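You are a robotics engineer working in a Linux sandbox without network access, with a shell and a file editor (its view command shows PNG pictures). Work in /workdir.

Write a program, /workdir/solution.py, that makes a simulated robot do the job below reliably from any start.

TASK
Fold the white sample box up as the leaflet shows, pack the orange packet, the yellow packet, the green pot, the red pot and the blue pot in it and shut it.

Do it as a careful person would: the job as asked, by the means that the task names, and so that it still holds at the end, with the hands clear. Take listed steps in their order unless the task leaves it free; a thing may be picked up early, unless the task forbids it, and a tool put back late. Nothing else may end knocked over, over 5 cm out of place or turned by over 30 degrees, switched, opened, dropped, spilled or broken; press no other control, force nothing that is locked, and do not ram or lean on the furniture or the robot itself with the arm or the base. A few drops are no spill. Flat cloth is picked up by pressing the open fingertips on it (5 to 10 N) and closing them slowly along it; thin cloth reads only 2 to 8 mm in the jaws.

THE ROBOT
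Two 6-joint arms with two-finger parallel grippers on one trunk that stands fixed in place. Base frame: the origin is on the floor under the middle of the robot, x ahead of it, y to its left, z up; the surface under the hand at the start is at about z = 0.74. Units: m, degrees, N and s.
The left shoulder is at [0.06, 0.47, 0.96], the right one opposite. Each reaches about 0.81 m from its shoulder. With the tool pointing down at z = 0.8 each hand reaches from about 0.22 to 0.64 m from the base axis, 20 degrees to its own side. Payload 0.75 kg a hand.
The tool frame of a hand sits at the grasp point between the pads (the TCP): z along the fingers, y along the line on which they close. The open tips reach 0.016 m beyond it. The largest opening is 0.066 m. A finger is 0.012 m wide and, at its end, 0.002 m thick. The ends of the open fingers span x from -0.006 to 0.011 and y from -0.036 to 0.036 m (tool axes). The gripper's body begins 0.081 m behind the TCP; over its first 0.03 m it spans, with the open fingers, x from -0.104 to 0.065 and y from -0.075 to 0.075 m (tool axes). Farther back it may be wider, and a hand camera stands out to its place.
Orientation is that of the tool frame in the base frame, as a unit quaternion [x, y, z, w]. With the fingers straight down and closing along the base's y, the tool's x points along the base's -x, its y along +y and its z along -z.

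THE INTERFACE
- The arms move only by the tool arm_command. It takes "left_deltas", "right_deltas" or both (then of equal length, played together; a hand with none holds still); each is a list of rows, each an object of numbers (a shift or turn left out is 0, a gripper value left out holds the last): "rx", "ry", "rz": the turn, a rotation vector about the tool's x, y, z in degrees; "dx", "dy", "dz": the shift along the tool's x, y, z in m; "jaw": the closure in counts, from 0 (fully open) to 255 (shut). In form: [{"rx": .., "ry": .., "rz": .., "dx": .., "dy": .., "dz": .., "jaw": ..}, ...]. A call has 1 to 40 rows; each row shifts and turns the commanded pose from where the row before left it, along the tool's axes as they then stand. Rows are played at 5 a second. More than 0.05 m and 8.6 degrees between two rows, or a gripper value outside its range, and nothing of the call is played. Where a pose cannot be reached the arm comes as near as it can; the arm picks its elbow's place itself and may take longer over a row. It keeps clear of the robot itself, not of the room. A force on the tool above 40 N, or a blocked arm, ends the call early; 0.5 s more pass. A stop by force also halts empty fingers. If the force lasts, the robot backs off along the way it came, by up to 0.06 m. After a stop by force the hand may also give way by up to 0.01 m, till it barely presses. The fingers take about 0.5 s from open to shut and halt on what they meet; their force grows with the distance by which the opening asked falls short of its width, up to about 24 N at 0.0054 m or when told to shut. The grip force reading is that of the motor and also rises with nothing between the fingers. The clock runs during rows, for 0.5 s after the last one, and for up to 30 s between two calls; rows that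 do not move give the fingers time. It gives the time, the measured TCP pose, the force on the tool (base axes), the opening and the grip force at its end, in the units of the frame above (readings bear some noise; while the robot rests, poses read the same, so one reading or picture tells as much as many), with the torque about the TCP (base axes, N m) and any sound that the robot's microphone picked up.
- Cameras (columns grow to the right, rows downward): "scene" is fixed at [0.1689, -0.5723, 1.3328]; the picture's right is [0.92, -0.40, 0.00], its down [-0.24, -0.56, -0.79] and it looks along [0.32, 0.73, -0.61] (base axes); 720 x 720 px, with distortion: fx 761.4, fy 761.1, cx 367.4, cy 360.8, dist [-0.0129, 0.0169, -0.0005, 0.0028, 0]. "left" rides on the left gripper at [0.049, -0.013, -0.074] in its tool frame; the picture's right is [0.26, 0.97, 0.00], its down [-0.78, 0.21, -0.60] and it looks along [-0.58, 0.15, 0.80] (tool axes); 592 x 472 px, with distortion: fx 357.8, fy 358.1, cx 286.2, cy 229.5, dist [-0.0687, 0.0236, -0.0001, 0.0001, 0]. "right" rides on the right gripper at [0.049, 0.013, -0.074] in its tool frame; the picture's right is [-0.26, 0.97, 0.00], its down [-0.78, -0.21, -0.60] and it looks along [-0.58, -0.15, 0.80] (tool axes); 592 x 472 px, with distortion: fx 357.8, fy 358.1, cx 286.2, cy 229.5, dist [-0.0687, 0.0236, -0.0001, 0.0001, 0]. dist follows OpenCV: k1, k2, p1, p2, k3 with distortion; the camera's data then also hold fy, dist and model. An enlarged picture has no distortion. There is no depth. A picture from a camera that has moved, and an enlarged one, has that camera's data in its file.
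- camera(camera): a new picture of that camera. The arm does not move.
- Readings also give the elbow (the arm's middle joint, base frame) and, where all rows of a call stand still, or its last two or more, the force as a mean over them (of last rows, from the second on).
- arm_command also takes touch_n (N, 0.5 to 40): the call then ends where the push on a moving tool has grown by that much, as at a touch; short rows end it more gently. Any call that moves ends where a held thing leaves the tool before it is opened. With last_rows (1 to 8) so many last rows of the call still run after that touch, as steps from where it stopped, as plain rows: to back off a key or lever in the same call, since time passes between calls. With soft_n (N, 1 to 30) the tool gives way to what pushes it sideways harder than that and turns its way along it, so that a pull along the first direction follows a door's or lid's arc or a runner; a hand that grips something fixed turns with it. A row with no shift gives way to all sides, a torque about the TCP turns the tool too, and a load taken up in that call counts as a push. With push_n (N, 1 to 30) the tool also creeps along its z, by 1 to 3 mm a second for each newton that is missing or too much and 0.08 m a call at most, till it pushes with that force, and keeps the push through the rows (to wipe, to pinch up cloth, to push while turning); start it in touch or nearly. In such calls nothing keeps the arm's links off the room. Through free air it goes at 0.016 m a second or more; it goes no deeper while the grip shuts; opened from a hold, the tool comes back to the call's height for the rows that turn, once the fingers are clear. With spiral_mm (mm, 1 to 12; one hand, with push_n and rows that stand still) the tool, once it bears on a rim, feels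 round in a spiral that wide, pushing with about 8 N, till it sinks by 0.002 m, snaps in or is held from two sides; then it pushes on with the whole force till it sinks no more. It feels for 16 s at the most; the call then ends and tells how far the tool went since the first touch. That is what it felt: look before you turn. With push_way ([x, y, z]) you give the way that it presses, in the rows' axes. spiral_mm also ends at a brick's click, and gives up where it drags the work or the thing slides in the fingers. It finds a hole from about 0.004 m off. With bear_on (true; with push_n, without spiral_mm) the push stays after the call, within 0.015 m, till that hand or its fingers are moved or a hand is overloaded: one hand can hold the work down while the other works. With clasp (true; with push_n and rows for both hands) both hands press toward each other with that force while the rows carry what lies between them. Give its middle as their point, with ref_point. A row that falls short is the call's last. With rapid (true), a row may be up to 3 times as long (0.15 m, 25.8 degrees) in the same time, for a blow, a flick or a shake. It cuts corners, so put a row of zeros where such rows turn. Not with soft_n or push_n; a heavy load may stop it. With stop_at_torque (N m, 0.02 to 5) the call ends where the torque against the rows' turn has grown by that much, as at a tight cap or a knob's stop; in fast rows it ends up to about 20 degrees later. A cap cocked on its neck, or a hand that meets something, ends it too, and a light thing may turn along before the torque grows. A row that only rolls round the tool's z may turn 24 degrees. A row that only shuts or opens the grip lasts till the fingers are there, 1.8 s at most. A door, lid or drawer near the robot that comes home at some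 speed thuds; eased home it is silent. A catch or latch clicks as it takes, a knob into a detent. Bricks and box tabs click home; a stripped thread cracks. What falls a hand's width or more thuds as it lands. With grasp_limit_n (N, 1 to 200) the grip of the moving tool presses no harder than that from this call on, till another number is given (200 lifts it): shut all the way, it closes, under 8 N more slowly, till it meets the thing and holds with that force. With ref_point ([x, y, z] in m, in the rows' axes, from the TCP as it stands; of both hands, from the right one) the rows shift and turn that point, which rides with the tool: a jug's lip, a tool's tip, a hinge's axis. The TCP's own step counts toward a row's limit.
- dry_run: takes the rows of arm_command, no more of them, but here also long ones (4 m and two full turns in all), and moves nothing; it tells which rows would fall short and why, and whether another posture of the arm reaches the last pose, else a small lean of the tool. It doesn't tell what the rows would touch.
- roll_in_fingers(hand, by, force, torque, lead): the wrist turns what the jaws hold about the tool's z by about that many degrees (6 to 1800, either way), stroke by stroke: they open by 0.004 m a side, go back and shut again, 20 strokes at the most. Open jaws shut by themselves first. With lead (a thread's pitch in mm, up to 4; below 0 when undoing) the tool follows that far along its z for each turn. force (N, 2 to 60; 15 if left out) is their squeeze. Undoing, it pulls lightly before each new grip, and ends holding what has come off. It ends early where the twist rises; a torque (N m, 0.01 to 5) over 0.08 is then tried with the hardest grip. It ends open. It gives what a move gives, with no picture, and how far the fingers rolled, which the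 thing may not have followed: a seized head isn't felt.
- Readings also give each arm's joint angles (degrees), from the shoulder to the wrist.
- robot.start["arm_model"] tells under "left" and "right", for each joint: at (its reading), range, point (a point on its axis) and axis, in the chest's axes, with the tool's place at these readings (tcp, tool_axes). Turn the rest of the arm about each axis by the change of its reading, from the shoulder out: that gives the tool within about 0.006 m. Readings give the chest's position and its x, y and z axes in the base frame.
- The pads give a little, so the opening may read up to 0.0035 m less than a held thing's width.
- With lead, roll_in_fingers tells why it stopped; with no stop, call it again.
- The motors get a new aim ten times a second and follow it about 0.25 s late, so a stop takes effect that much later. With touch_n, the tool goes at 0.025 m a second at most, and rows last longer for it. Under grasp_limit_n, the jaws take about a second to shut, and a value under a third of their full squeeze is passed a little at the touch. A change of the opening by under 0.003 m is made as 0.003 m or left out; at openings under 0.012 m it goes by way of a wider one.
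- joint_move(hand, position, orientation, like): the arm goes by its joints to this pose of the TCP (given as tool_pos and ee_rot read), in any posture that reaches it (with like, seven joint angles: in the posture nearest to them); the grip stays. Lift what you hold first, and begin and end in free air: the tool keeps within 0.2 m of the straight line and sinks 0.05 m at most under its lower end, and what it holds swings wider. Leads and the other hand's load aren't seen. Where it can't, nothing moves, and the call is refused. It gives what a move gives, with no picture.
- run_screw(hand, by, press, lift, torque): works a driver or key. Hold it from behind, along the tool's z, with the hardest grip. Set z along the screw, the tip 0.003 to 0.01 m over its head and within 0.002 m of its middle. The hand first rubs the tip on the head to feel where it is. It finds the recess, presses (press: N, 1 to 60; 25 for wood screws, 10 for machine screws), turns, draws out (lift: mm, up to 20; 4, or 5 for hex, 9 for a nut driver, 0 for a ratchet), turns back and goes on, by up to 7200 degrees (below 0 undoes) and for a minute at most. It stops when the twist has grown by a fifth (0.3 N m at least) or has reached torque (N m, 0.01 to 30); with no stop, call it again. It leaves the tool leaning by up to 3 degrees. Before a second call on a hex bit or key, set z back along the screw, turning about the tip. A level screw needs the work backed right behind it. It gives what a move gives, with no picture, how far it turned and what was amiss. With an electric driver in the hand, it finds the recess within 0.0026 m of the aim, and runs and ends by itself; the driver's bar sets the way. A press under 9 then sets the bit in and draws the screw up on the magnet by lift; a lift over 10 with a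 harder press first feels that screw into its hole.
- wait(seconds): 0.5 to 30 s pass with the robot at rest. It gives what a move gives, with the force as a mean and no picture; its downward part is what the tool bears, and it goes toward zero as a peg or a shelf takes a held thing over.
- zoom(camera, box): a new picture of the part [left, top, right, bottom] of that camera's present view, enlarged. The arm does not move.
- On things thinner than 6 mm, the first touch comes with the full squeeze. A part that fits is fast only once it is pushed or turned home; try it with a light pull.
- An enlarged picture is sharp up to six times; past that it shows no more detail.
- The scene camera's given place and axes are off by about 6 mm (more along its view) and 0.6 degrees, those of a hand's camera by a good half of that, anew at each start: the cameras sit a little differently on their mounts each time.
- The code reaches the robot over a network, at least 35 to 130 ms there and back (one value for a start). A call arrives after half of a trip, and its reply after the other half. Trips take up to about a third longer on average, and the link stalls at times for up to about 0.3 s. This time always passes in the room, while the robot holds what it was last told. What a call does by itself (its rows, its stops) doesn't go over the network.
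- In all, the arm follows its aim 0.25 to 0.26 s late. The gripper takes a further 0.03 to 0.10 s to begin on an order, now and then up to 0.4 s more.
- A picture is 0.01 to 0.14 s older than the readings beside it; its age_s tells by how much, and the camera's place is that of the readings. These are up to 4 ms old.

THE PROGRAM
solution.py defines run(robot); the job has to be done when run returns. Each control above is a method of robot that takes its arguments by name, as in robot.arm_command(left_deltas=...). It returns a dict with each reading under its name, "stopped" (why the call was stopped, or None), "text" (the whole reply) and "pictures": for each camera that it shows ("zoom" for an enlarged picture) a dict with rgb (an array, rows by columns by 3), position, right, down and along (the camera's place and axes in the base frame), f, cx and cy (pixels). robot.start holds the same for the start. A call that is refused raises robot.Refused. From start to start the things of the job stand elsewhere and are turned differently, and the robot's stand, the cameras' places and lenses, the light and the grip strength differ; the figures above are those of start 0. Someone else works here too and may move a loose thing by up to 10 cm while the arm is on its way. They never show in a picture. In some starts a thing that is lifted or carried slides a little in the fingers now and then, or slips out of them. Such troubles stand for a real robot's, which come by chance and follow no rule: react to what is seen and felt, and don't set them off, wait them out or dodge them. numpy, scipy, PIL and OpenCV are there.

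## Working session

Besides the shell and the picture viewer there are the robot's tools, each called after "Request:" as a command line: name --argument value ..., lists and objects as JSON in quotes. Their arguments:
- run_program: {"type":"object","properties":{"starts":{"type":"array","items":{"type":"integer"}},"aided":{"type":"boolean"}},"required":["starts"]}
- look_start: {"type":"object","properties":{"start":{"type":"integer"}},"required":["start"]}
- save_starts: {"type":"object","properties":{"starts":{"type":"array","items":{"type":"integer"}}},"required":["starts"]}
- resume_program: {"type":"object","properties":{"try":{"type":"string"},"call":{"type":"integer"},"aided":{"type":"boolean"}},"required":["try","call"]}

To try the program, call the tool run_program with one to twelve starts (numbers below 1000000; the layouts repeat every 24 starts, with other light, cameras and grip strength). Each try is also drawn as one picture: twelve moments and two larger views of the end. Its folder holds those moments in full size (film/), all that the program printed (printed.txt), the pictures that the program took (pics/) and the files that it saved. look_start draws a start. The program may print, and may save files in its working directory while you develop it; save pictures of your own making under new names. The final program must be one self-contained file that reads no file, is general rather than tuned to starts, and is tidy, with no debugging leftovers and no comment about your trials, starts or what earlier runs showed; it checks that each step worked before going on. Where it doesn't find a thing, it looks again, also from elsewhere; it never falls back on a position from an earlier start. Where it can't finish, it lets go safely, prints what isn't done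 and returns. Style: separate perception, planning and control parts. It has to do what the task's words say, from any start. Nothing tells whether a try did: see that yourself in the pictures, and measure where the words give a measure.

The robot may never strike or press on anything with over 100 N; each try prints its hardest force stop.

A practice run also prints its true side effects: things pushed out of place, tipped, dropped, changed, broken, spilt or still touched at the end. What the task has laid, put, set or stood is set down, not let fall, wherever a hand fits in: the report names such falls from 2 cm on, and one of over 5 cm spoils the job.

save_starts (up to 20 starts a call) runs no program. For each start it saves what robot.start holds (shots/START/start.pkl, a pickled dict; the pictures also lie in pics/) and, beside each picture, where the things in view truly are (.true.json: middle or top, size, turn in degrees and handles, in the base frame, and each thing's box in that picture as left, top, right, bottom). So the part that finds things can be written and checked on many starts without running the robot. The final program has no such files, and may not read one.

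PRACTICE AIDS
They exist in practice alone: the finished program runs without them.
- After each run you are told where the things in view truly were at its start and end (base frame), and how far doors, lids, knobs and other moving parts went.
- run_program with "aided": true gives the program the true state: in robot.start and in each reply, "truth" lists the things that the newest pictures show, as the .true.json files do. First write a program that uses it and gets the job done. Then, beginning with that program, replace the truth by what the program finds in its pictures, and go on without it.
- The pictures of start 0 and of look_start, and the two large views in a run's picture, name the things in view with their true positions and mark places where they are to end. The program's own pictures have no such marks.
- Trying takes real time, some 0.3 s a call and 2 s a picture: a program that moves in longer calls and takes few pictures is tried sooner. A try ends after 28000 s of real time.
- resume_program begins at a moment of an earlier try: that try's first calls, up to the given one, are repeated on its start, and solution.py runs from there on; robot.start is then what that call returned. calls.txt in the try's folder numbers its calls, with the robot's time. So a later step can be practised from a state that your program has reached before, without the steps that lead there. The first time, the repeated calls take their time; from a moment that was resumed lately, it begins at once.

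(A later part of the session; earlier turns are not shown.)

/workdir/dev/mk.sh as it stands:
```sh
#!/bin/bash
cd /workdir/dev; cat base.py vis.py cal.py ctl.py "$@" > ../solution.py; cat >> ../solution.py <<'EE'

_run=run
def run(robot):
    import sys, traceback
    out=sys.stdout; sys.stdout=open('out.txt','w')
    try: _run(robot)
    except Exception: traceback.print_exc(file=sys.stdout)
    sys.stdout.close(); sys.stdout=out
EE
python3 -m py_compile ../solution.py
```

```bash
cd /workdir; ls; ls p x dev; cat p/mk.sh; wc -l p/*.py x/*.py dev/*.py
```

```text
__pycache__
a.jpg
a.png
b.png
dev
m0.jpg
m1.jpg
m2.jpg
m3.jpg
p
pics
runs
shots
solution.py
start0
x
dev:
base.py
cal.py
ctl.py
e1.py
e10.py
e11.py
e12.py
e13.py
e2.py
e3.py
e4.py
e5.py
e6.py
e7.py
e8.py
e9.py
fit16.pkl
mk.sh
mosaic.npy
sheet.py
t1.py
t2.py
t3.py
t4.py
t5.py
t6.py
t7.py
util.py
vis.py

p:
10_geom.py
20_box.py
40_plan.py
50_ctl.py
90_dev.py
mk.sh

x:
common.py
e1.py
e10.py
e11.py
e12.py
e2.py
e3.py
e4.py
e5.py
e6.py
e7.py
e8.py
e9.py
lay.py
stiff.py
#!/bin/bash
cd /workdir/p; cat [1-8]*.py 90_dev.py "$@" > ../solution.py; cat >> ../solution.py <<'EE'

_run=run
def run(robot):
    import sys, traceback
    out=sys.stdout; sys.stdout=open('out.txt','w',buffering=1)
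    try: _run(robot)
    except Exception: traceback.print_exc(file=sys.stdout,limit=-4)
    sys.stdout.close(); sys.stdout=out
EE
python3 -m py_compile ../solution.py
  146 p/10_geom.py
   75 p/20_box.py
   34 p/40_plan.py
  165 p/50_ctl.py
   56 p/90_dev.py
  108 x/common.py
   19 x/e1.py
   13 x/e10.py
   30 x/e11.py
   11 x/e12.py
   10 x/e2.py
    9 x/e3.py
    5 x/e4.py
   10 x/e5.py
   18 x/e6.py
    8 x/e7.py
   27 x/e8.py
   37 x/e9.py
   14 x/lay.py
   10 x/stiff.py
   82 dev/base.py
   81 dev/cal.py
   56 dev/ctl.py
   26 dev/e1.py
   30 dev/e10.py
   20 dev/e11.py
   14 dev/e12.py
   20 dev/e13.py
   19 dev/e2.py
   16 dev/e3.py
   13 dev/e4.py
   22 dev/e5.py
   24 dev/e6.py
   12 dev/e7.py
    8 dev/e8.py
   21 dev/e9.py
   14 dev/sheet.py
   11 dev/t1.py
   43 dev/t2.py
   48 dev/t3.py
   13 dev/t4.py
   13 dev/t5.py
   33 dev/t6.py
   19 dev/t7.py
   15 dev/util.py
   55 dev/vis.py
 1533 total
```

```bash
cd /workdir/p; cat 10_geom.py 20_box.py 40_plan.py
```

```text
import itertools

import cv2
import numpy as np
from scipy.optimize import least_squares
from scipy.spatial.transform import Rotation

# =====================================================================================
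# Geometry: lengths in mm, angles in degrees, poses as 4 x 4 matrices in the base frame
# =====================================================================================

HANDS = ("left", "right")
X, Y, Z = np.eye(3)
TABLE = 740.0


def unit(v):
    v = np.asarray(v, float)
    return v / np.linalg.norm(v)


def sin(deg):
    return np.sin(np.radians(deg))


def cos(deg):
    return np.cos(np.radians(deg))


def bearing(v):
    return np.degrees(np.arctan2(v[1], v[0]))


def wrap(deg):
    return (deg + 180) % 360 - 180


def spin(vector):
    """Rotation matrix of a rotation vector."""
    return cv2.Rodrigues(np.radians(np.asarray(vector, float)))[0]


def spin_of(R):
    """Rotation vector of a rotation matrix."""
    return Rotation.from_matrix(R).as_rotvec(degrees=True)


def turn(axis, deg):
    return spin(unit(axis) * deg)


def pose(p=(0, 0, 0), R=None):
    T = np.eye(4)
    T[:3, 3] = p
    if R is not None:
        T[:3, :3] = R
    return T


def inv(T):
    return pose(-T[:3, :3].T @ T[:3, 3], T[:3, :3].T)


def apply(T, points):
    return np.asarray(points, float) @ T[:3, :3].T + T[:3, 3]


def about(point, axis, deg):
    R = turn(axis, deg)
    return pose(np.asarray(point) - R @ np.asarray(point), R)


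def twist(six):
    return pose(six[:3], spin(six[3:6]))


def twist_of(T):
    return np.r_[T[:3, 3], spin_of(T[:3, :3])]


def blend(A, B, share):
    rotation = spin(share * spin_of(A[:3, :3].T @ B[:3, :3]))
    return pose(A[:3, 3] * (1 - share) + B[:3, 3] * share, A[:3, :3] @ rotation)


def on_table(place):
    """Pose of a place (x, y, yaw) on the table top."""
    return pose([place[0], place[1], TABLE], turn(Z, place[2]))


def pointing_down(yaw=0.0, lean=0.0, toward=0.0):
    """Tool axes: fingers down and closing along y, turned by yaw, tips leaning to a bearing."""
    return turn([sin(toward), -cos(toward), 0], lean) @ turn(Z, yaw) @ np.diag([-1.0, 1.0, -1.0])


# ------------------------------------------------------------------------------ the arms

SHOULDER = {"left": np.array([60.0, 470.0, 960.0]), "right": np.array([60.0, -470.0, 960.0])}
UPPER_ARM = np.array([60.0, 0.0, 300.0])
FOREARM, WRIST_TO_TOOL = 300.0, 200.0
JOINT_RANGE = np.array([[-170, 170], [-100, 69], [4, 176], [-170, 170], [-100, 122], [-170, 170]], float)
LINK_TO_TOOL = np.array([[0, 0, 1.0], [0, 1, 0], [-1, 0, 0]])
OPEN = 66.0


def forward(hand, q):
    R = turn(Z, q[0]) @ turn(Y, q[1])
    p = SHOULDER[hand] + R @ UPPER_ARM
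    R = R @ turn(Y, q[2] - 90)
    p = p + R[:, 0] * FOREARM
    R = R @ turn(X, q[3]) @ turn(Y, q[4]) @ turn(X, q[5])
    return pose(p + R[:, 0] * WRIST_TO_TOOL, R @ LINK_TO_TOOL)


def wrist_offset(hand, T):
    return T[:3, 3] - WRIST_TO_TOOL * T[:3, 2] - SHOULDER[hand]


def inverse(hand, T):
    """Joint angles with the elbow up; the arm is stretched out for a pose beyond its reach."""
    w = wrist_offset(hand, T)
    upper, span = np.linalg.norm(UPPER_ARM), np.linalg.norm(w)
    at_shoulder = np.degrees(np.arccos(np.clip((upper**2 + span**2 - FOREARM**2) / (2 * upper * span), -1, 1)))
    at_wrist = np.degrees(np.arccos(np.clip((FOREARM**2 + span**2 - upper**2) / (2 * FOREARM * span), -1, 1)))
    rise = bearing([np.hypot(w[0], w[1]), w[2]])
    shoulder, pitch = bearing(UPPER_ARM[::2]) - rise - at_shoulder, at_wrist - rise
    M = (turn(Z, bearing(w)) @ turn(Y, pitch)).T @ T[:3, :3] @ LINK_TO_TOOL.T
    wrist = [bearing([-M[2, 0], M[1, 0]]), np.degrees(np.arccos(np.clip(M[0, 0], -1, 1))), bearing([M[0, 2], M[0, 1]])]
    return np.array([bearing(w), shoulder, pitch + 90 - shoulder, *wrist])


def jacobian(hand, q):
    """Tool shift (mm) for each radian of the six joints."""
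    origin = forward(hand, q)[:3, 3]
    return np.column_stack([forward(hand, q + 1e-3 * e)[:3, 3] - origin for e in np.eye(6)]) / np.radians(1e-3)


def fingertip(side=0, width=0.0):
    """Tool coordinates of the inner edge of a fingertip (side +1 or -1), or of the point between both."""
    return np.array([4.0, side * width / 2, 16.0])


def tool_at(point, R, offset=fingertip()):
    """The tool pose with axes R that has its point offset at the given point."""
    return pose(np.asarray(point, float) - R @ offset, R)

# ------------------------------------------------------------------------------- the box
# Box axes: u across (to the far side), v toward the front wall, origin under the floor's middle.

CARD = 3.0


class Panel:
    """A panel of the flat blank, hinged on its parent at a point; outward leads to its free edge."""

    def __init__(self, parent, hinge, outward, depth, outline, cut):
        self.parent, self.depth, self.cut = parent, depth, cut
        self.outward = np.array([*outward, 0.0])
        self.hinge = np.array([*hinge, CARD / 2])
        self.outline = np.array(outline, float)


def make_panels():
    """The blank. Each outline runs counter-clockwise; cut marks its sides that are free edges."""

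    def both_halves(half, cut, across):
        outline = half + [(-u, v) for u, v in reversed(half)]
        return outline, cut + across[1] + cut[::-1] + across[0]

    panels = {
        "floor": Panel(None, (0, 0), (0, 1), 0, *both_halves([(101.5, -81.5), (101.5, 81.5)], "-", "--")),
        "front wall": Panel("floor", (0, 81.5), (0, 1), 48.1, *both_halves([(103, 81.5), (102.8, 129.6)], "c", "--")),
        "wall top": Panel("front wall", (0, 129.6), (0, 1), 6.8, *both_halves([(99.3, 129.6), (99.1, 136.4)], "c", "--")),
        "inner wall": Panel("wall top", (0, 136.4), (0, 1), 47, *both_halves([(99.1, 136.4), (96.3, 183.4)], "c", "-c")),
        "back wall": Panel("floor", (0, -81.5), (0, -1), 48, *both_halves([(101.9, -129.5), (101.9, -81.5)], "c", "--")),
        "lid": Panel("back wall", (0, -129.5), (0, -1), 153, *both_halves([(97.2, -282.5), (97.2, -129.5)], "-", "--")),
        "flap": Panel("lid", (0, -282.5), (0, -1), 40.1, *both_halves([(80.9, -322.6), (92.9, -282.5)], "c", "c-")),
    }
    wing = [(97.2, -276.9), (137.4, -260.8), (137.4, -180.1), (129.2, -163.7), (121.1, -151.4), (113.1, -142.7),
            (105.2, -137.6), (97.2, -135.8)]
    front_ear = [(105, 78.2), (148.1, 78.2), (148.2, 118.6), (138, 139), (105, 139)]
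    back_ear = [(105, -134), (138, -134), (148.2, -113.6), (148.1, -78.2), (105, -78.2)]
    for name, m in (("far", 1), ("near", -1)):
        for part, parent, hinge, outward, depth, outline, cut in (
            ("side", "floor", (101.5, 0), (1, 0), 48.5, [(101.5, -80), (150, -80), (150, 80), (101.5, 80)], "-c--"),
            ("front ear", name + " side", (126.5, 78.2), (0, 1), 60.8, front_ear, "-cccc"),
            ("back ear", name + " side", (126.5, -78.2), (0, -1), 55.8, back_ear, "ccc-c"),
            ("wing", "lid", (97.2, -220), (1, 0), 40.2, wing, "ccccccc-"),
        ):
            if m < 0:
                outline, cut = [(-u, v) for u, v in reversed(outline)], cut[-2::-1] + cut[-1]
            panels[f"{name} {part}"] = Panel(parent, (m * hinge[0], hinge[1]), (m * outward[0], outward[1]), depth, outline, cut)
    return panels


PANELS = make_panels()


class Box:
    """Where the box stands (x, y, yaw) and how far each crease is folded."""

    def __init__(self, place, angles=None):
        self.place = np.array(place, float)
        self.angles = {name: 0.0 for name in PANELS if name != "floor"} | (angles or {})

    def changed(self, angles=None, place=None):
        return Box(self.place if place is None else place, self.angles | (angles or {}))

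    def frame(self, name="floor"):
        """Takes flat-blank coordinates on that panel to the base frame."""
        panel = PANELS[name]
        if panel.parent is None:
            return on_table(self.place)
        return self.frame(panel.parent) @ about(panel.hinge, np.cross(panel.outward, Z), self.angles[name])

    def crease(self, name):
        """Frame on the underside of a panel's crease, fixed to its parent: x outward, y along, z up."""
        panel = PANELS[name]
        axes = np.column_stack([panel.outward, np.cross(Z, panel.outward), Z])
        return self.frame(panel.parent) @ pose(panel.hinge * [1, 1, 0], axes)


# =====================================================================================
# Planning
# =====================================================================================

PARK = {"left": pose([330, 400, 1030], pointing_down(-10)), "right": pose([330, -380, 1030], pointing_down(10))}
OWN_SIDE = {"left": 1, "right": -1}
OTHER = {"left": "right", "right": "left"}


def strain(hand, T):
    """How far a pose lies beyond what the arm takes with ease; 0 or less is good."""
    q = inverse(hand, T)
    return max(np.linalg.norm(wrist_offset(hand, T)) - 580, 3 * np.max(JOINT_RANGE[:, 0] + 4 - q), 3 * np.max(q - JOINT_RANGE[:, 1] + 4))


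class Straddle:
    """Tool poses with the fingers on both sides of a crease, in that crease's axes."""

    def __init__(self, hand, crease, along, lean):
        self.crease, self.along = crease, along
        self.outer = 1 if crease[0, 0] * OWN_SIDE[hand] + 0.5 * crease[1, 0] > 0 else -1
        self.lean = lean

    def axes(self, roll):
        return turn(Y, -roll) @ turn(X, self.lean) @ pointing_down(-90 * self.outer)

    def at(self, finger, out, up, roll, width):
        """finger: +1 places the outer fingertip, -1 the inner one, 0 the point between them."""
        corner = 5 * abs(sin(self.lean)) * np.array([-sin(roll), 0, cos(roll)])
        return self.crease @ tool_at(np.array([out, self.along, up]) + corner, self.axes(roll), fingertip(finger * self.outer, width))

    def holding(self, radius, roll):
        return self.at(0, -radius * sin(roll), CARD / 2 + radius * cos(roll), roll, 0)
```

```bash
cd /workdir/p; cat 50_ctl.py 90_dev.py
```

```text
# =====================================================================================
# Control
# =====================================================================================

JOINT_FRICTION = np.array([0.08, 0.62, 0.42, 0.12, 0.15, 0.10])  # lag of each joint, degrees
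JOINT_SAG = np.array([0.0, -0.45, -0.2, 0.1, 0.1, -0.1])
JOINT_STIFFNESS = np.array([62, 250, 180, 45, 70, 15]) * 1000.0  # N mm / rad
ROW_TIME, ROWS_PER_CALL = 0.2, 40


class Setback(Exception):
    """A step did not go as planned."""


class To:
    """A waypoint of one hand: pose, finger opening and push (a number pushes down); what is left out stays."""

    def __init__(self, pose=None, width=None, push=None, rows=1):
        self.pose, self.width, self.rows = pose, width, rows
        self.push = -push * Z if np.isscalar(push) else push


def pause(seconds):
    return To(rows=max(1, round(seconds / ROW_TIME)))


class Arm:
    """One arm's errors of reading and of following, and the rows that make up for them."""

    def __init__(self, hand, reply):
        self.hand = hand
        self.errors = np.zeros(15)  # joint offsets, camera mount twist, base shift
        self.trim, self.nudge, self.drag = JOINT_SAG.copy(), np.zeros(6), np.zeros(6)
        self.push = np.zeros(3)
        self.read(reply)
        self.width = self.opening
        self.goal, self.goal_joints, self.sent = self.pose, self.joints, self.reading

    def read(self, reply):
        rotation = Rotation.from_quat(reply[self.hand + "_ee_rot"]).as_matrix()
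        self.reading = pose(1000 * np.array(reply[self.hand + "_tool_pos"]), rotation)
        self.joints = inverse(self.hand, self.reading)
        self.opening = 1000 * reply[self.hand + "_grip_width"]
        self.grip = reply[self.hand + "_grasp_force"]
        self.force = np.array(reply[self.hand + "_contact_force"])

    @property
    def pose(self):
        return true_pose(self.hand, self.joints, self.errors)

    def order(self, goal):
        """The pose to command, so that the tool truly comes to the goal and pushes as asked."""
        q = inverse(self.hand, pose(-self.errors[12:]) @ goal) - self.errors[:6]
        step = wrap(q - self.goal_joints)
        self.nudge *= np.exp(-np.abs(step[:3]).max() / 3)
        self.drag = np.clip(self.drag + step / 0.12, -1, 1)
        self.goal, self.goal_joints = goal, q
        bend = np.degrees(self.push @ jacobian(self.hand, q) / JOINT_STIFFNESS) if self.push.any() else 0
        return forward(self.hand, q + self.trim + self.nudge + JOINT_FRICTION * self.drag + bend)

    def row(self, goal, width, push, moved):
        row = {}
        if moved:
            self.push = push
            target = self.order(goal)
            step = twist_of(inv(self.sent) @ target)
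            step *= min(1.0, 49 / (np.linalg.norm(step[:3]) + 1e-9), 8.5 / (np.linalg.norm(step[3:]) + 1e-9))
            self.sent = self.sent @ twist(step)
            row = dict(zip(("dx", "dy", "dz", "rx", "ry", "rz"), map(float, step / [1000, 1000, 1000, 1, 1, 1])))
        if width is not None:
            self.width = width
            row["jaw"] = int(round(np.clip(255 * (1 - width / OPEN), 0, 255)))
        return row or {"dx": 0.0}

    def correct(self):
        """Takes the remaining position error into the next orders."""
        error = np.zeros(6)
        reach = jacobian(self.hand, self.goal_joints)[:, :3]
        error[:3] = np.degrees(np.linalg.solve(reach.T @ reach + 400 * np.eye(3), reach.T @ self.miss()))
        error = np.clip(error, -1.5, 1.5)
        self.trim += 0.4 * error
        self.nudge = 0.4 * error + 0.6 * self.nudge
        self.drag = np.clip(self.drag + error / 0.25, -1, 1)

    def miss(self):
        return self.goal[:3, 3] - self.pose[:3, 3]

    def restart(self):
        """After a call that ended early, the robot goes on from where the tool stands."""
        self.push, self.goal_joints = np.zeros(3), self.joints
        self.sent = self.order(self.pose)


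def true_pose(hand, joints, errors):
    return pose(errors[12:]) @ forward(hand, joints + errors[:6])


class Body:
    """Plays waypoints on both arms and takes pictures."""

    def __init__(self, robot):
        self.robot = robot
        self.arms = {hand: Arm(hand, robot.start) for hand in HANDS}
        self.reply, self.calls = robot.start, 0

    def __getitem__(self, hand):
        return self.arms[hand]

    def call(self, name, **arguments):
        self.reply = getattr(self.robot, name)(**arguments)
        self.calls += 1
        for arm in self.arms.values():
            if arm.hand + "_tool_pos" in self.reply:
                arm.read(self.reply)
        return self.reply

    def move(self, speed=150.0, swing=35.0, grip=None, **ways):
        """Each hand follows its list of waypoints; the n-th ones of both are reached together."""
        ways = {hand: [w if isinstance(w, To) else To(w) for w in way] for hand, way in ways.items()}
        rows = {hand: [] for hand in ways}
        for points in itertools.zip_longest(*ways.values(), fillvalue=To()):
            count = max(self.rows_for(self[hand], to, speed, swing) for hand, to in zip(ways, points))
            for hand, to in zip(ways, points):
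                rows[hand] += self.rows_to(self[hand], to, count)
        options = {} if grip is None else {"grasp_limit_n": grip}
        for first in range(0, len(next(iter(rows.values()))), ROWS_PER_CALL):
            part = {hand + "_deltas": r[first:first + ROWS_PER_CALL] for hand, r in rows.items()}
            reply = self.call("arm_command", **part, **options)
            debug_reply(self)
            if reply["stopped"] or "out of reach" in reply["text"]:
                for hand in ways:
                    self[hand].restart()
                raise Setback(reply["stopped"] or "a pose was out of reach")

    @staticmethod
    def rows_for(arm, to, speed, swing):
        if to.pose is None:
            return to.rows
        step = twist_of(inv(arm.goal) @ to.pose)
        seconds = max(np.linalg.norm(step[:3]) / speed, np.linalg.norm(step[3:]) / swing)
        return max(to.rows, int(np.ceil(seconds / ROW_TIME - 1e-6)))

    @staticmethod
    def rows_to(arm, to, count):
        start, width, push = arm.goal, arm.width, arm.push
        moved = to.pose is not None or to.push is not None
        rows = []
        for share in np.arange(1, count + 1) / count:
            rows.append(arm.row(start if to.pose is None else blend(start, to.pose, share),
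                                None if to.width is None else width + share * (to.width - width),
                                push if to.push is None else push + share * (to.push - push), moved))
        return rows

    def settle(self, hand, tolerance=1.5, tries=4):
        """Works a hand that hangs free onto its goal against sag and friction."""
        arm = self[hand]
        for _ in range(tries):
            if np.linalg.norm(arm.miss()) < tolerance:
                break
            arm.correct()
            self.move(**{hand: [arm.goal, To()]})

    def wait(self, seconds):
        self.call("wait", seconds=seconds)

import pickle, json, os, sys, time
np.set_printoptions(suppress=True,linewidth=200,precision=2)
TN={'left side':'far side','right side':'near side','left front ear':'far front ear','right front ear':'near front ear','left back ear':'far back ear','right back ear':'near back ear','lid flap':'flap','left lid wing':'far wing','right lid wing':'near wing'}
SHORT={'far side':'SF','near side':'SN','far front ear':'EFF','near front ear':'ENF','far back ear':'EFB','near back ear':'ENB','front wall':'FW','wall top':'WT','inner wall':'IW','back wall':'BW','lid':'LID','flap':'FL','far wing':'WF','near wing':'WN'}
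LOG=open('joints.txt','w',buffering=1)
def debug_reply(b):
    for h in HANDS:
        a=b[h]
        if not b.reply['stopped']: LOG.write(' '.join('%.4f'%v for v in np.r_[OWN_SIDE[h],a.joints,inverse(h,a.sent),a.force,b.reply[h+'_wrist_torque']])+'\n')
    extra=[l for l in b.reply['text'].split('\n') if not l.startswith(('t:','left_','right_','chest')) and 'joints allow' not in l]
    if extra: print('   TEXT',b.calls,[e[:260] for e in extra])
def true_parts(reply):
    return {TN.get(t['name'][17:],t['name'][17:]) or 'floor':t for t in reply.get('truth') or [] if t['name'].startswith('white sample box') and 'inside' not in t['name']}
def true_box(reply,prior):
    P=true_parts(reply); box=prior.changed({k:t['now'] for k,t in P.items() if 'now' in t})
    if 'floor' not in P: return box
    f=P['floor']; p0=np.array([f['centre'][0]*1000,f['centre'][1]*1000,wrap(f['yaw']-180)])
    PV={'lid':(0,-129.5),'flap':(0,-282.5),'front wall':(0,81.5),'back wall':(0,-81.5),'wall top':(0,129.6),'inner wall':(0,136.4),'far side':(101.5,0),'near side':(-101.5,0)}
    def res(p):
        b=box.changed(place=p); out=[p-p0]
        for k,uv in PV.items():
            if k in P: out.append(apply(b.frame(k),[*uv,1.5])[:2]-np.array(P[k]['pivot'][:2])*1000)
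        return np.concatenate(out)
    return box.changed(place=least_squares(res,p0).x)
def angles_text(reply):
    P=true_parts(reply); f=P.get('floor')
    return ' '.join('%s=%.0f'%(SHORT[k],t['now']) for k,t in P.items() if 'now' in t and abs(t['now'])>1.2)+(' @%.0f,%.0f,%.0f,%.0f'%(f['centre'][0]*1000,f['centre'][1]*1000,f['centre'][2]*1000-740,wrap(f['yaw']-180))+(' tilt%d'%f['tilt'] if f['tilt'] else '') if f else '')
def say(b,tag,h,F=None,side=0):
    a=b[h]; F=np.eye(4) if F is None else F; R=F[:3,:3].T
    print('%-10s'%tag,h[0],'tip',apply(inv(F)@a.pose,fingertip(side,a.opening)).round(1),'miss',(R@a.miss()).round(0),'F',(R@a.force).round(0),'w%.1f g%.0f'%(a.opening,a.grip),angles_text(b.reply))
def save_state(obj,name,calls):
    pickle.dump(obj,open(name+'.pkl','wb')); print('saved',name,'call',calls)

def old_calibration(b):
    st=pickle.load(open('/workdir/runs/006_start6/cal.pkl','rb'))
    for h in HANDS:
        x=st['x'][h]; a=b[h]; a.errors=np.r_[x[:6],x[6:9]*1000,np.degrees(x[9:12]),x[12:15]*1000]
        a.goal,a.goal_joints=a.pose,a.joints
    b.calls=31
def dump(b,box,name='end'):
    pickle.dump(dict(arms={h:b[h].__dict__ for h in HANDS},calls=b.calls,place=box.place,angles=box.angles,extra=getattr(b,'extra',None)),open(name+'.pkl','wb')); print('SAVED',name,'call',b.calls)
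def undump(robot,run,name='end'):
    import glob
    st=pickle.load(open(glob.glob('/workdir/runs/%s*/%s.pkl'%(run,name))[0],'rb')); b=Body(robot)
    for h in HANDS: b[h].__dict__.update(st['arms'][h])
    b.calls=st['calls']; b.extra=st.get('extra'); return b,Box(st['place'],st['angles'])
NS=[0]
def snap(b,name,cam,box=None,at=(0,0,20),half=170,keep=True):
    if cam=='scene':
        if not hasattr(b,'sc'): b.sc=b.call('camera',camera='scene')['pictures']['scene']
        sc=b.sc; d=apply(box.frame(),at)-1000*np.array(sc['position']); z=d@sc['along']; u=sc['f']*(d@sc['right'])/z+sc['cx']; v=sc['f']*(d@sc['down'])/z+sc['cy']; r=half*sc['f']/z
        p=b.call('zoom',camera='scene',box=[int(k) for k in np.clip([u-r,v-r,u+r,v+r],0,720)])['pictures']['zoom']
    else: p=b.call('camera',camera=cam)['pictures'][cam]
    NS[0]+=1; cv2.imwrite('s%03d_%s_%s.jpg'%(NS[0],name,cam),p['rgb'][:,:,::-1])
    if keep and cam!='scene':
        pickle.dump(dict(shot=p,hand=cam,reading=b[cam].reading,errors=b[cam].errors,truth=b.reply.get('truth'),box=None if box is None else (box.place,box.angles)),open('v%03d_%s.pkl'%(NS[0],name),'wb'))
```

```bash
cd /workdir/x; cat common.py e10.py e11.py e12.py; cat ../dev/sheet.py
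```

```text
def relook(b,box,hand,name='l'):
    snap(b,name,hand,box); return true_box(b.reply,box)
def above(b,box,hand,at,name='l',z=170):
    R=pointing_down(-90*OWN_SIDE[hand],10,-90*OWN_SIDE[hand]); p=apply(box.frame(),[*at,z])+[0,OWN_SIDE[hand]*110,0]
    travel(b,hand,pose(p,R)); return relook(b,box,hand,name)
def fold_pass(b,hand,box,name,along,lean,goal=None,hold=10,top=54,th=None):
    a=b[hand]; d=PANELS[name].depth; th=box.angles[name] if th is None else th; S=Straddle(hand,box.crease(name),along,lean); C=S.crease
    mv=lambda *way,**k: b.move(**{hand:list(way)},**k)
    tell=lambda t,f=-1: say(b,t,hand,C,f*S.outer)
    where=lambda f: apply(inv(C)@a.pose,fingertip(f*S.outer,a.opening))
    brace=lambda s,n=19: C[:3,:3]@[-s,0,-n]
    def hover(inner,r0,w):
        travel(b,hand,S.at(-1,inner,75,r0,w),w); mv(S.at(-1,inner,12,r0,w),To()); b.settle(hand)
    def let_go(inner,r):
        k=a.width=a.opening; inner=where(-1)[0]
        mv(To(S.at(-1,inner,3,r-2,k+4),k+4,push=12),To(S.at(-1,inner,5,r-10,OPEN),OPEN,push=0,rows=3),S.at(-1,inner,70,5,OPEN)); tell('away')
    print(name,'%.0f'%th)
    if th<7:
        w=min(OPEN,d+(5.5 if name=='inner wall' else 22)); gap=7; inner=d+gap-w
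        def levels():
            A,B=where(1),where(-1); return A[2],B[2]-3,np.degrees(np.arctan2(A[2]-B[2],A[0]-B[0]))
        hover(inner,1,w)
        mv(S.at(-1,inner,3,1,w),To(push=brace(6),rows=3),To(),speed=25); _,eB,rB=levels(); tell('B')
        mv(S.at(-1,inner,3,-2.6,w),To(S.at(1,inner+w,0,-6,w),rows=2),To(),swing=10); eA,_,rA=levels(); tell('A')
        r0=np.degrees(np.arctan2(eA-eB-3,w))-(rB-1)+0.1
        print('  eB %.2f rB %.2f eA %.2f rA %.2f r0 %.2f'%(eB,rB,eA,rA,r0))
        mv(To(S.at(-1,inner,3,r0,w),rows=2),To(),swing=10); print('  ',np.round(levels(),2))
        mv(To(S.at(-1,inner,3,r0,w-gap),w-gap-7,rows=4),pause(.4),grip=12); tell('pinch'); print('  ',np.round(levels(),2))
        k=a.opening
        mv(To(S.at(-1,inner,3,2,k),k-8,rows=2),*[S.at(-1,inner,3,r,k) for r in (6,10,14)],swing=20); tell('roll14')
        k=a.opening
        mv(*[S.at(-1,inner,3,r,k) for r in ((20,28) if name=='inner wall' else (19,24))],swing=20,grip=9); tell('roll24')
        b.wait(3); let_go(inner,24)
    elif th<32:
        reach=d*cos(th); w=min(OPEN,reach+24); inner=reach+5-w; r0=-1
        hover(inner,r0,w)
        mv(S.at(-1,inner,3,r0,w),To(push=brace(3),rows=3),To(S.at(-1,inner,3,r0,w-6),w-14,rows=4),To(),speed=25,grip=9); tell('pinch')
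        for rolls,g in (((5,10,15,20),9),((26,32),7),((39,46),5)):
            k=a.opening
            mv(*[To(S.at(-1,inner,3,r,k),max(k-10,8)) for r in rolls],swing=20,grip=g); tell('roll%d'%rolls[-1])
        b.wait(4); let_go(inner,46)
    else:
        inner=-9; w=min(OPEN,max(30,d*cos(th)+18))
        hover(inner,0,w)
        mv(S.at(-1,inner,3,0,w),To(push=brace(3),rows=3),To(S.at(-1,inner,3,5,14),14,rows=int(w/5)),To(),speed=25,grip=12); tell('close')
        if a.opening>19: let_go(inner,10); return
        h=where(-1)[0]+8
        mv(To(S.at(0,h,7,5,14),14,push=0,rows=4),S.at(0,h,23,0,0),To(width=0),pause(.6),speed=40,grip=20); tell('face',0)
        if a.opening<1: raise Setback('missed')
        h=where(0)[0]; S.crease=C@pose([h,0,0])
        mv(*[S.holding(22,r) for r in np.linspace(0,top,7)],swing=25); tell('over',0)
        b.wait(hold); tell('held',0)
        mv(*[S.holding(22,r) for r in np.linspace(top,-5,7)])
        if goal is not None:
            S.crease=goal.crease(name); mv(S.holding(22,-5),To(),speed=60,swing=12); b.settle(hand); C=S.crease; tell('moved',0)
        mv(To(width=30,rows=2),S.holding(80,-5),grip=200); tell('away',0)
def fold_flat(b,hand,box,name,along,lean,goal=None,**k):
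    for n in range(4):
        if box.angles[name]>72: break
        fold_pass(b,hand,box,name,along,lean,goal,**k)
        c=apply(inv(box.frame())@box.crease(name),[-40,0,0]); box=above(b,box,hand,c[:2])
    if box.angles[name]<72: raise Setback(name)
    return box
def give(hand,q):
    J=jacobian(hand,q); return J/JOINT_STIFFNESS@J.T
def pin(b,hand,box,at,lean=20,force=20,width=OPEN,yaw=None):
    R=pointing_down(box.place[2]+(90*OWN_SIDE[hand] if yaw is None else yaw),lean,box.place[2]-90*OWN_SIDE[hand]); P=lambda z:tool_at(apply(box.frame(),[*at,z]),R)
    print('pin strain',round(strain(hand,P(3))),inverse(hand,P(3)).round())
    travel(b,hand,P(120),width); b.move(**{hand:[P(14),To()]}); b.settle(hand)
    b.move(**{hand:[P(4.5),To(push=force,rows=3)]},speed=30); say(b,'pin',hand,box.frame())
def unpin(b,hand):
    b.move(**{hand:[To(push=0,rows=2),pose([0,0,90])@b[hand].goal]})
def ear(b,hand,box,name,lean=8,r=46,z=13,top=138,hold=10,w=18,flip=1):
    a=b[hand]; mv=lambda *way,**k: b.move(**{hand:list(way)},**k)
    side=PANELS[name].parent; m=np.sign(PANELS[name].hinge[0]); e=PANELS[name].outward[1]; F=box.frame()
    radial=lambda th: np.array([-m*sin(th),e*cos(th),0]); normal=lambda th: np.array([-m*cos(th),-e*sin(th),0])
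    def P(th,z=z,w=w,c=1.5):
        follow=min(th,120); R=F[:3,:3]@pointing_down(bearing(-flip*radial(follow)),lean,-90*OWN_SIDE[hand])
        s=-np.sign(R[:,1]@F[:3,:3]@normal(follow))
        return tool_at(apply(F,np.array([m*103,e*78.2,z+14*sin(th)*0.17])+r*radial(th)-c*normal(th)),R,fingertip(s,w))
    print(name,'strain',[round(strain(hand,P(t))) for t in (0,90,top)],[inverse(hand,P(t))[5].round() for t in (0,90,top)])
    th0=max(0,box.angles[name])
    c0=13+48*cos(box.angles[side]); travel(b,hand,P(th0,85,44,c0),44); mv(P(th0,58,44,c0),To()); b.settle(hand); mv(P(th0,z,44,c0),To(P(th0,c=6),w),To(),speed=80); say(b,'start',hand,F)
    mv(*[P(t) for t in np.arange(th0+10,top,14)],P(top),To(),speed=50); say(b,'top',hand,F)
    b.wait(hold)
    mv(*[P(t) for t in np.linspace(top,85,4)],To(P(85,z,30,14),30),P(85,85,30,14),speed=90); say(b,'away',hand,F)
def two(box,hand,B,A,u=0,sign=1):
    """tool pose and width with the inner fingertip at B and the outer one at A: (out, up) from the front crease"""
    d=np.subtract(A,B); S=Straddle(hand,box.crease('front wall'),-u,0); S.outer=sign
    w=np.hypot(*d); return To(S.at(-1,B[0],B[1],bearing(d),w),w)
def pin_floor(b,box,v=-15,lean=40,force=20):
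    hand='right'; R=box.frame()[:3,:3]@pointing_down(0,lean,90); P=lambda z:tool_at(apply(box.frame(),[0,v,z]),R)
    print('pin strain',round(strain(hand,P(3))),inverse(hand,P(3)).round())
    travel(b,hand,P(120),0); b.move(**{hand:[P(16),To()]}); b.settle(hand)
    b.move(**{hand:[P(5),To(push=force,rows=3)]},speed=30); say(b,'pin',hand,box.frame())
def chain(fw,wt,iw,d,off=0.0):
    e=lambda t: np.array([cos(t),sin(t)])
    return np.array([0,1.5])+48.1*e(fw)+6.8*e(fw+wt)+d*e(fw+wt+iw)+off*e(fw+wt+iw-90)
def nudge(b,hand,box,name,along):
    S=Straddle(hand,box.crease(name),along,0); mv=lambda *way,**k: b.move(**{hand:list(way)},**k); w=40
    travel(b,hand,S.at(1,26,80,0,w),w); mv(S.at(1,26,55,0,w),To()); b.settle(hand)
    mv(S.at(1,24,32,0,w),S.at(1,-1,32,0,w),To(),speed=40); say(b,'nudge',hand,S.crease,S.outer)
    mv(S.at(1,18,34,0,w),S.at(1,22,80,0,w),speed=50); say(b,'away',hand,S.crease,S.outer)
def travel(b,hand,goal,width=None):
    start=b[hand].goal; q0,q1=inverse(hand,start),inverse(hand,goal)
    n=int(np.ceil(max(np.abs(q1-q0).max()/60,1)))
    way=[To(pose(start[:3,3]*(1-s)+goal[:3,3]*s,forward(hand,q0+s*(q1-q0))[:3,:3])) for s in np.arange(1,n)/n]
    b.move(**{hand:way+[To(goal,width)]},speed=220,swing=42,grip=200)
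def run(robot):
    b,box=undump(robot,'030','sides')
    pin(b,'left',box,(0,110),yaw=90)
    ear(b,'right',box,'far back ear',lean=15,top=130,hold=4,w=14)
    ear(b,'right',box,'near back ear',top=128,hold=4,w=14); box=above(b,box,'right',(0,-100))
    unpin(b,'left'); travel(b,'left',PARK['left'])
    pin(b,'right',box,(0,-110)); box=above(b,box,'left',(0,0))
    ear(b,'left',box,'far front ear',top=122,hold=4,w=14); ear(b,'left',box,'near front ear',top=122,hold=4,w=14)
    nudge(b,'left',box,'near side',-45); nudge(b,'left',box,'far side',45)
    unpin(b,'right'); travel(b,'right',PARK['right']); box=above(b,box,'left',(0,100)); dump(b,box,'ears')
    PANELS['wall top'].depth=53.8
    fold_pass(b,'left',box,'wall top',0,0); box=above(b,box,'left',(0,100))
    fold_pass(b,'left',box,'wall top',0,0,th=8); box=above(b,box,'left',(0,100)); print(angles_text(b.reply)); dump(b,box)
def roll_in(b,box,h='left'):
    mv=lambda *way,**k: b.move(left=list(way),**k)
    S=Straddle(h,box.crease('front wall'),0,0); C=S.crease
    fw,wt,iw=[box.angles[k] for k in ('front wall','wall top','inner wall')]
    B=lambda fw,wt,iw,d=33,off=3.5: S.at(-1,*chain(fw,wt,iw,d,off),-45,51)
    mv(To(B(fw,wt,iw,75,30),51),B(fw,wt,iw,33,18),To()); b.settle(h)
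    for k in ((fw+3,wt+2,iw+1),(58,55,5),(70,62,8),(77,70,10)):
        mv(B(*k),To(),speed=60); say(b,'push',h,C,-S.outer)
    for k in ((80,80,12),(82,92,14),(84,102,18),(87,108,28),(89,108,46),(90,100,68)):
        mv(two(box,h,chain(*k,33,3.5),(1.5+20*cos(k[0]),21)),To(),speed=40); say(b,'roll',h,C,-S.outer); snap(b,'roll','scene',box,(0,80,30))
    mv(To(width=0),pause(1),grip=200); say(b,'squeeze',h,C,-S.outer); snap(b,'squeeze','scene',box,(0,80,30)); dump(b,box,'squeezed')
    mv(To(width=30,rows=3),pause(1),pose([0,0,70])@b[h].goal); say(b,'away',h,C,-S.outer); snap(b,'end','scene',box,(0,80,30))
    box=relook(b,box,h); dump(b,box)
def run(robot):
    b,box=undump(robot,'042'); h='left'; mv=lambda *way,**k: b.move(left=list(way),**k)
    S=Straddle(h,box.crease('front wall'),0,0); C=S.crease; w=24; r0=-42
    A=lambda o,u,r=r0: S.at(1,o,u,r,w)
    H=lambda *k,d=25: S.at(0,*chain(*k,d),sum(k)-90,0)
    travel(b,h,A(116,90),w)
    pin_floor(b,box,v=-45)
    mv(A(112,14),To()); b.settle(h); mv(A(104,7),A(84,7),A(74,12),A(*chain(10,26,5,23,1.5)),To(),speed=40); say(b,'under',h,C,S.outer)
    mv(To(H(16,27,5),0,rows=4),pause(.6),grip=24); say(b,'pinch',h,C,0)
    if b[h].opening<1: return
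    mv(*[H(fw,28,6) for fw in (30,45,60,75)],To(),swing=25,speed=80); say(b,'up',h,C,0); b.wait(2)
    for way in (((62,40,9),(48,55,12)),((36,72,15),(26,90,16))):
        mv(*[H(*k) for k in way],To(),swing=25,speed=60); say(b,'bend',h,C,0)
    b.wait(3)
    mv(H(40,50,3),To(width=30,rows=2),H(40,50,3,d=80),To(),speed=70,grip=200); say(b,'away',h,C,0)
    box=relook(b,box,h); dump(b,box,'creased')
    roll_in(b,box)
def run(robot):
    b,box=undump(robot,'043','creased'); h='left'; mv=lambda *way,**k: b.move(left=list(way),**k)
    S=Straddle(h,box.crease('front wall'),0,0); C=S.crease
    fw,wt,iw=[box.angles[k] for k in ('front wall','wall top','inner wall')]
    P=lambda o,u: S.at(-1,o,u,-45,51)
    B=lambda fw,wt,iw,d=33,off=3.5: P(*chain(fw,wt,iw,d,off))
    mv(To(B(fw,wt,iw,75,30),51),B(fw,wt,iw,33,18),To()); b.settle(h)
    mv(B(fw+3,wt+2,iw+1),B(56,58,3,28),P(-4,72),To(),speed=60); say(b,'push',h,C,-S.outer)
    for o,u,f in ((-10,66,2),(-13,60,5),(-14,55,7),(-14,52,9),(-14,54,5),(-14,56,3),(-14,52,9),(-14,55,4),(-15,51,10),(-15,54,4),(-16,50,10)):
        mv(To(P(o,u),push=f,rows=2),To(),speed=30); say(b,'%d,%d,%d'%(o,u,f),h,C,-S.outer)
    snap(b,'roll','scene',box,(0,80,30)); dump(b,box)
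import sys,glob,cv2,numpy as np,os
d=sorted(glob.glob('/workdir/runs/*'),key=os.path.getmtime)[-1] if len(sys.argv)<2 or sys.argv[1]=='-' else glob.glob('/workdir/runs/'+sys.argv[1]+'*')[0]
pat=sys.argv[2] if len(sys.argv)>2 else ''; S=int(sys.argv[3]) if len(sys.argv)>3 else 400
import re
fs=[f for f in sorted(glob.glob(d+'/s[0-9]*.jpg')) if re.search(pat,os.path.basename(f))]
ims=[]
for f in fs:
    im=cv2.imread(f); k=S/max(im.shape[:2]); im=cv2.resize(im,None,fx=k,fy=k,interpolation=cv2.INTER_AREA); o=np.zeros((S,S,3),np.uint8); o[:im.shape[0],:im.shape[1]]=im[:S,:S]
    cv2.putText(o,os.path.basename(f)[1:-4],(3,14),0,0.45,(0,0,255),1); ims.append(o)
n=min(len(ims),1600//S)
if ims:
    ims+=[ims[0]*0]*(-len(ims)%n); cv2.imwrite('/workdir/a.jpg',np.vstack([np.hstack(ims[i:i+n]) for i in range(0,len(ims),n)]))
print(d,len(fs))
if len(sys.argv)<=2 or len(sys.argv)>4: print(open(d+'/out.txt').read())
```

```bash
cd /workdir; python3 dev/sheet.py 044 '' 600 1; cat runs/044_start6/printed.txt | tail -40
```

```text
/workdir/runs/044_start6 1
push       l tip [-2.3 -1.9 71.8] miss [-2.  2. -0.] F [3. 3. 2.] w51.0 g0 WT=69 IW=3 FW=65 EFF=80 ENF=80 SN=73 SF=72 WF=1 @390,67,1,0
-10,66,2   l tip [-10.3  -2.1  66.7] miss [ 0.  2. -1.] F [2. 4. 6.] w51.6 g2 WT=76 IW=5 FW=68 EFF=90 ENF=89 SN=74 SF=74 WF=1 @390,67,1,0
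-13,60,5   l tip [-13.1  -2.   61.1] miss [-0.  2. -1.] F [ 2.  3. 10.] w51.9 g2 WT=84 IW=7 FW=68 EFF=95 ENF=94 SN=80 SF=79 WF=1 @390,67,1,0
-14,55,7   l tip [-13.9  -2.2  55.4] miss [-1.  2. -0.] F [ 1.  1. 10.] w52.2 g3 WT=93 IW=8 FW=67 EFF=96 ENF=96 SN=86 SF=86 WF=1 @390,67,1,0
-14,52,9   l tip [-13.4  -2.1  51.9] miss [-1.  2.  0.] F [ 3.  3. 11.] w52.2 g3 WT=99 FW=65 IW=9 EFF=95 ENF=94 SN=90 SF=89 WF=1 @390,67,1,0
-14,54,5   l tip [-11.9  -1.9  52.3] miss [-2.  2.  1.] F [ 0. -2. -0.] w51.3 g1 WT=99 FW=64 IW=9 EFF=93 ENF=92 SN=90 SF=89 WF=1 @390,67,1,0
-14,56,3   l tip [-11.9  -2.2  54.4] miss [-2.  2.  1.] F [-0. -2. -0.] w51.3 g1 WT=96 IW=8 FW=64 EFF=90 ENF=89 SN=88 SF=88 WF=1 @390,67,1,0
-14,52,9   l tip [-12.7  -2.1  52. ] miss [-2.  2.  0.] F [ 3.  4. 14.] w52.2 g4 WT=99 FW=64 IW=9 EFF=90 ENF=89 SN=90 SF=90 WF=1 @390,67,1,0
-14,55,4   l tip [-12.1  -2.3  52.2] miss [-2.  2.  2.] F [ 1. -1.  0.] w51.3 g1 WT=99 FW=64 IW=9 EFF=89 ENF=88 SN=90 SF=90 WF=1 @390,67,1,0
-15,51,10  l tip [-13.4  -2.4  51.4] miss [-2.  2. -0.] F [ 6.  6. 19.] w52.8 g5 WT=97 FW=65 IW=12 EFF=92 ENF=91 SN=90 SF=90 WF=1 @390,67,1,0
-15,54,4   l tip [-13.3  -2.3  52.1] miss [-2.  2.  2.] F [2. 1. 2.] w51.6 g1 WT=98 FW=65 IW=10 EFF=89 ENF=89 SN=90 SF=90 WF=1 @390,67,1,0
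-16,50,10  l tip [-14.2  -2.4  51.4] miss [-2.  3. -1.] F [ 7.  5. 18.] w52.5 g4 WT=97 FW=66 IW=12 EFF=91 ENF=91 SN=90 SF=90 WF=1 @390,67,1,0
SAVED end call 245
```

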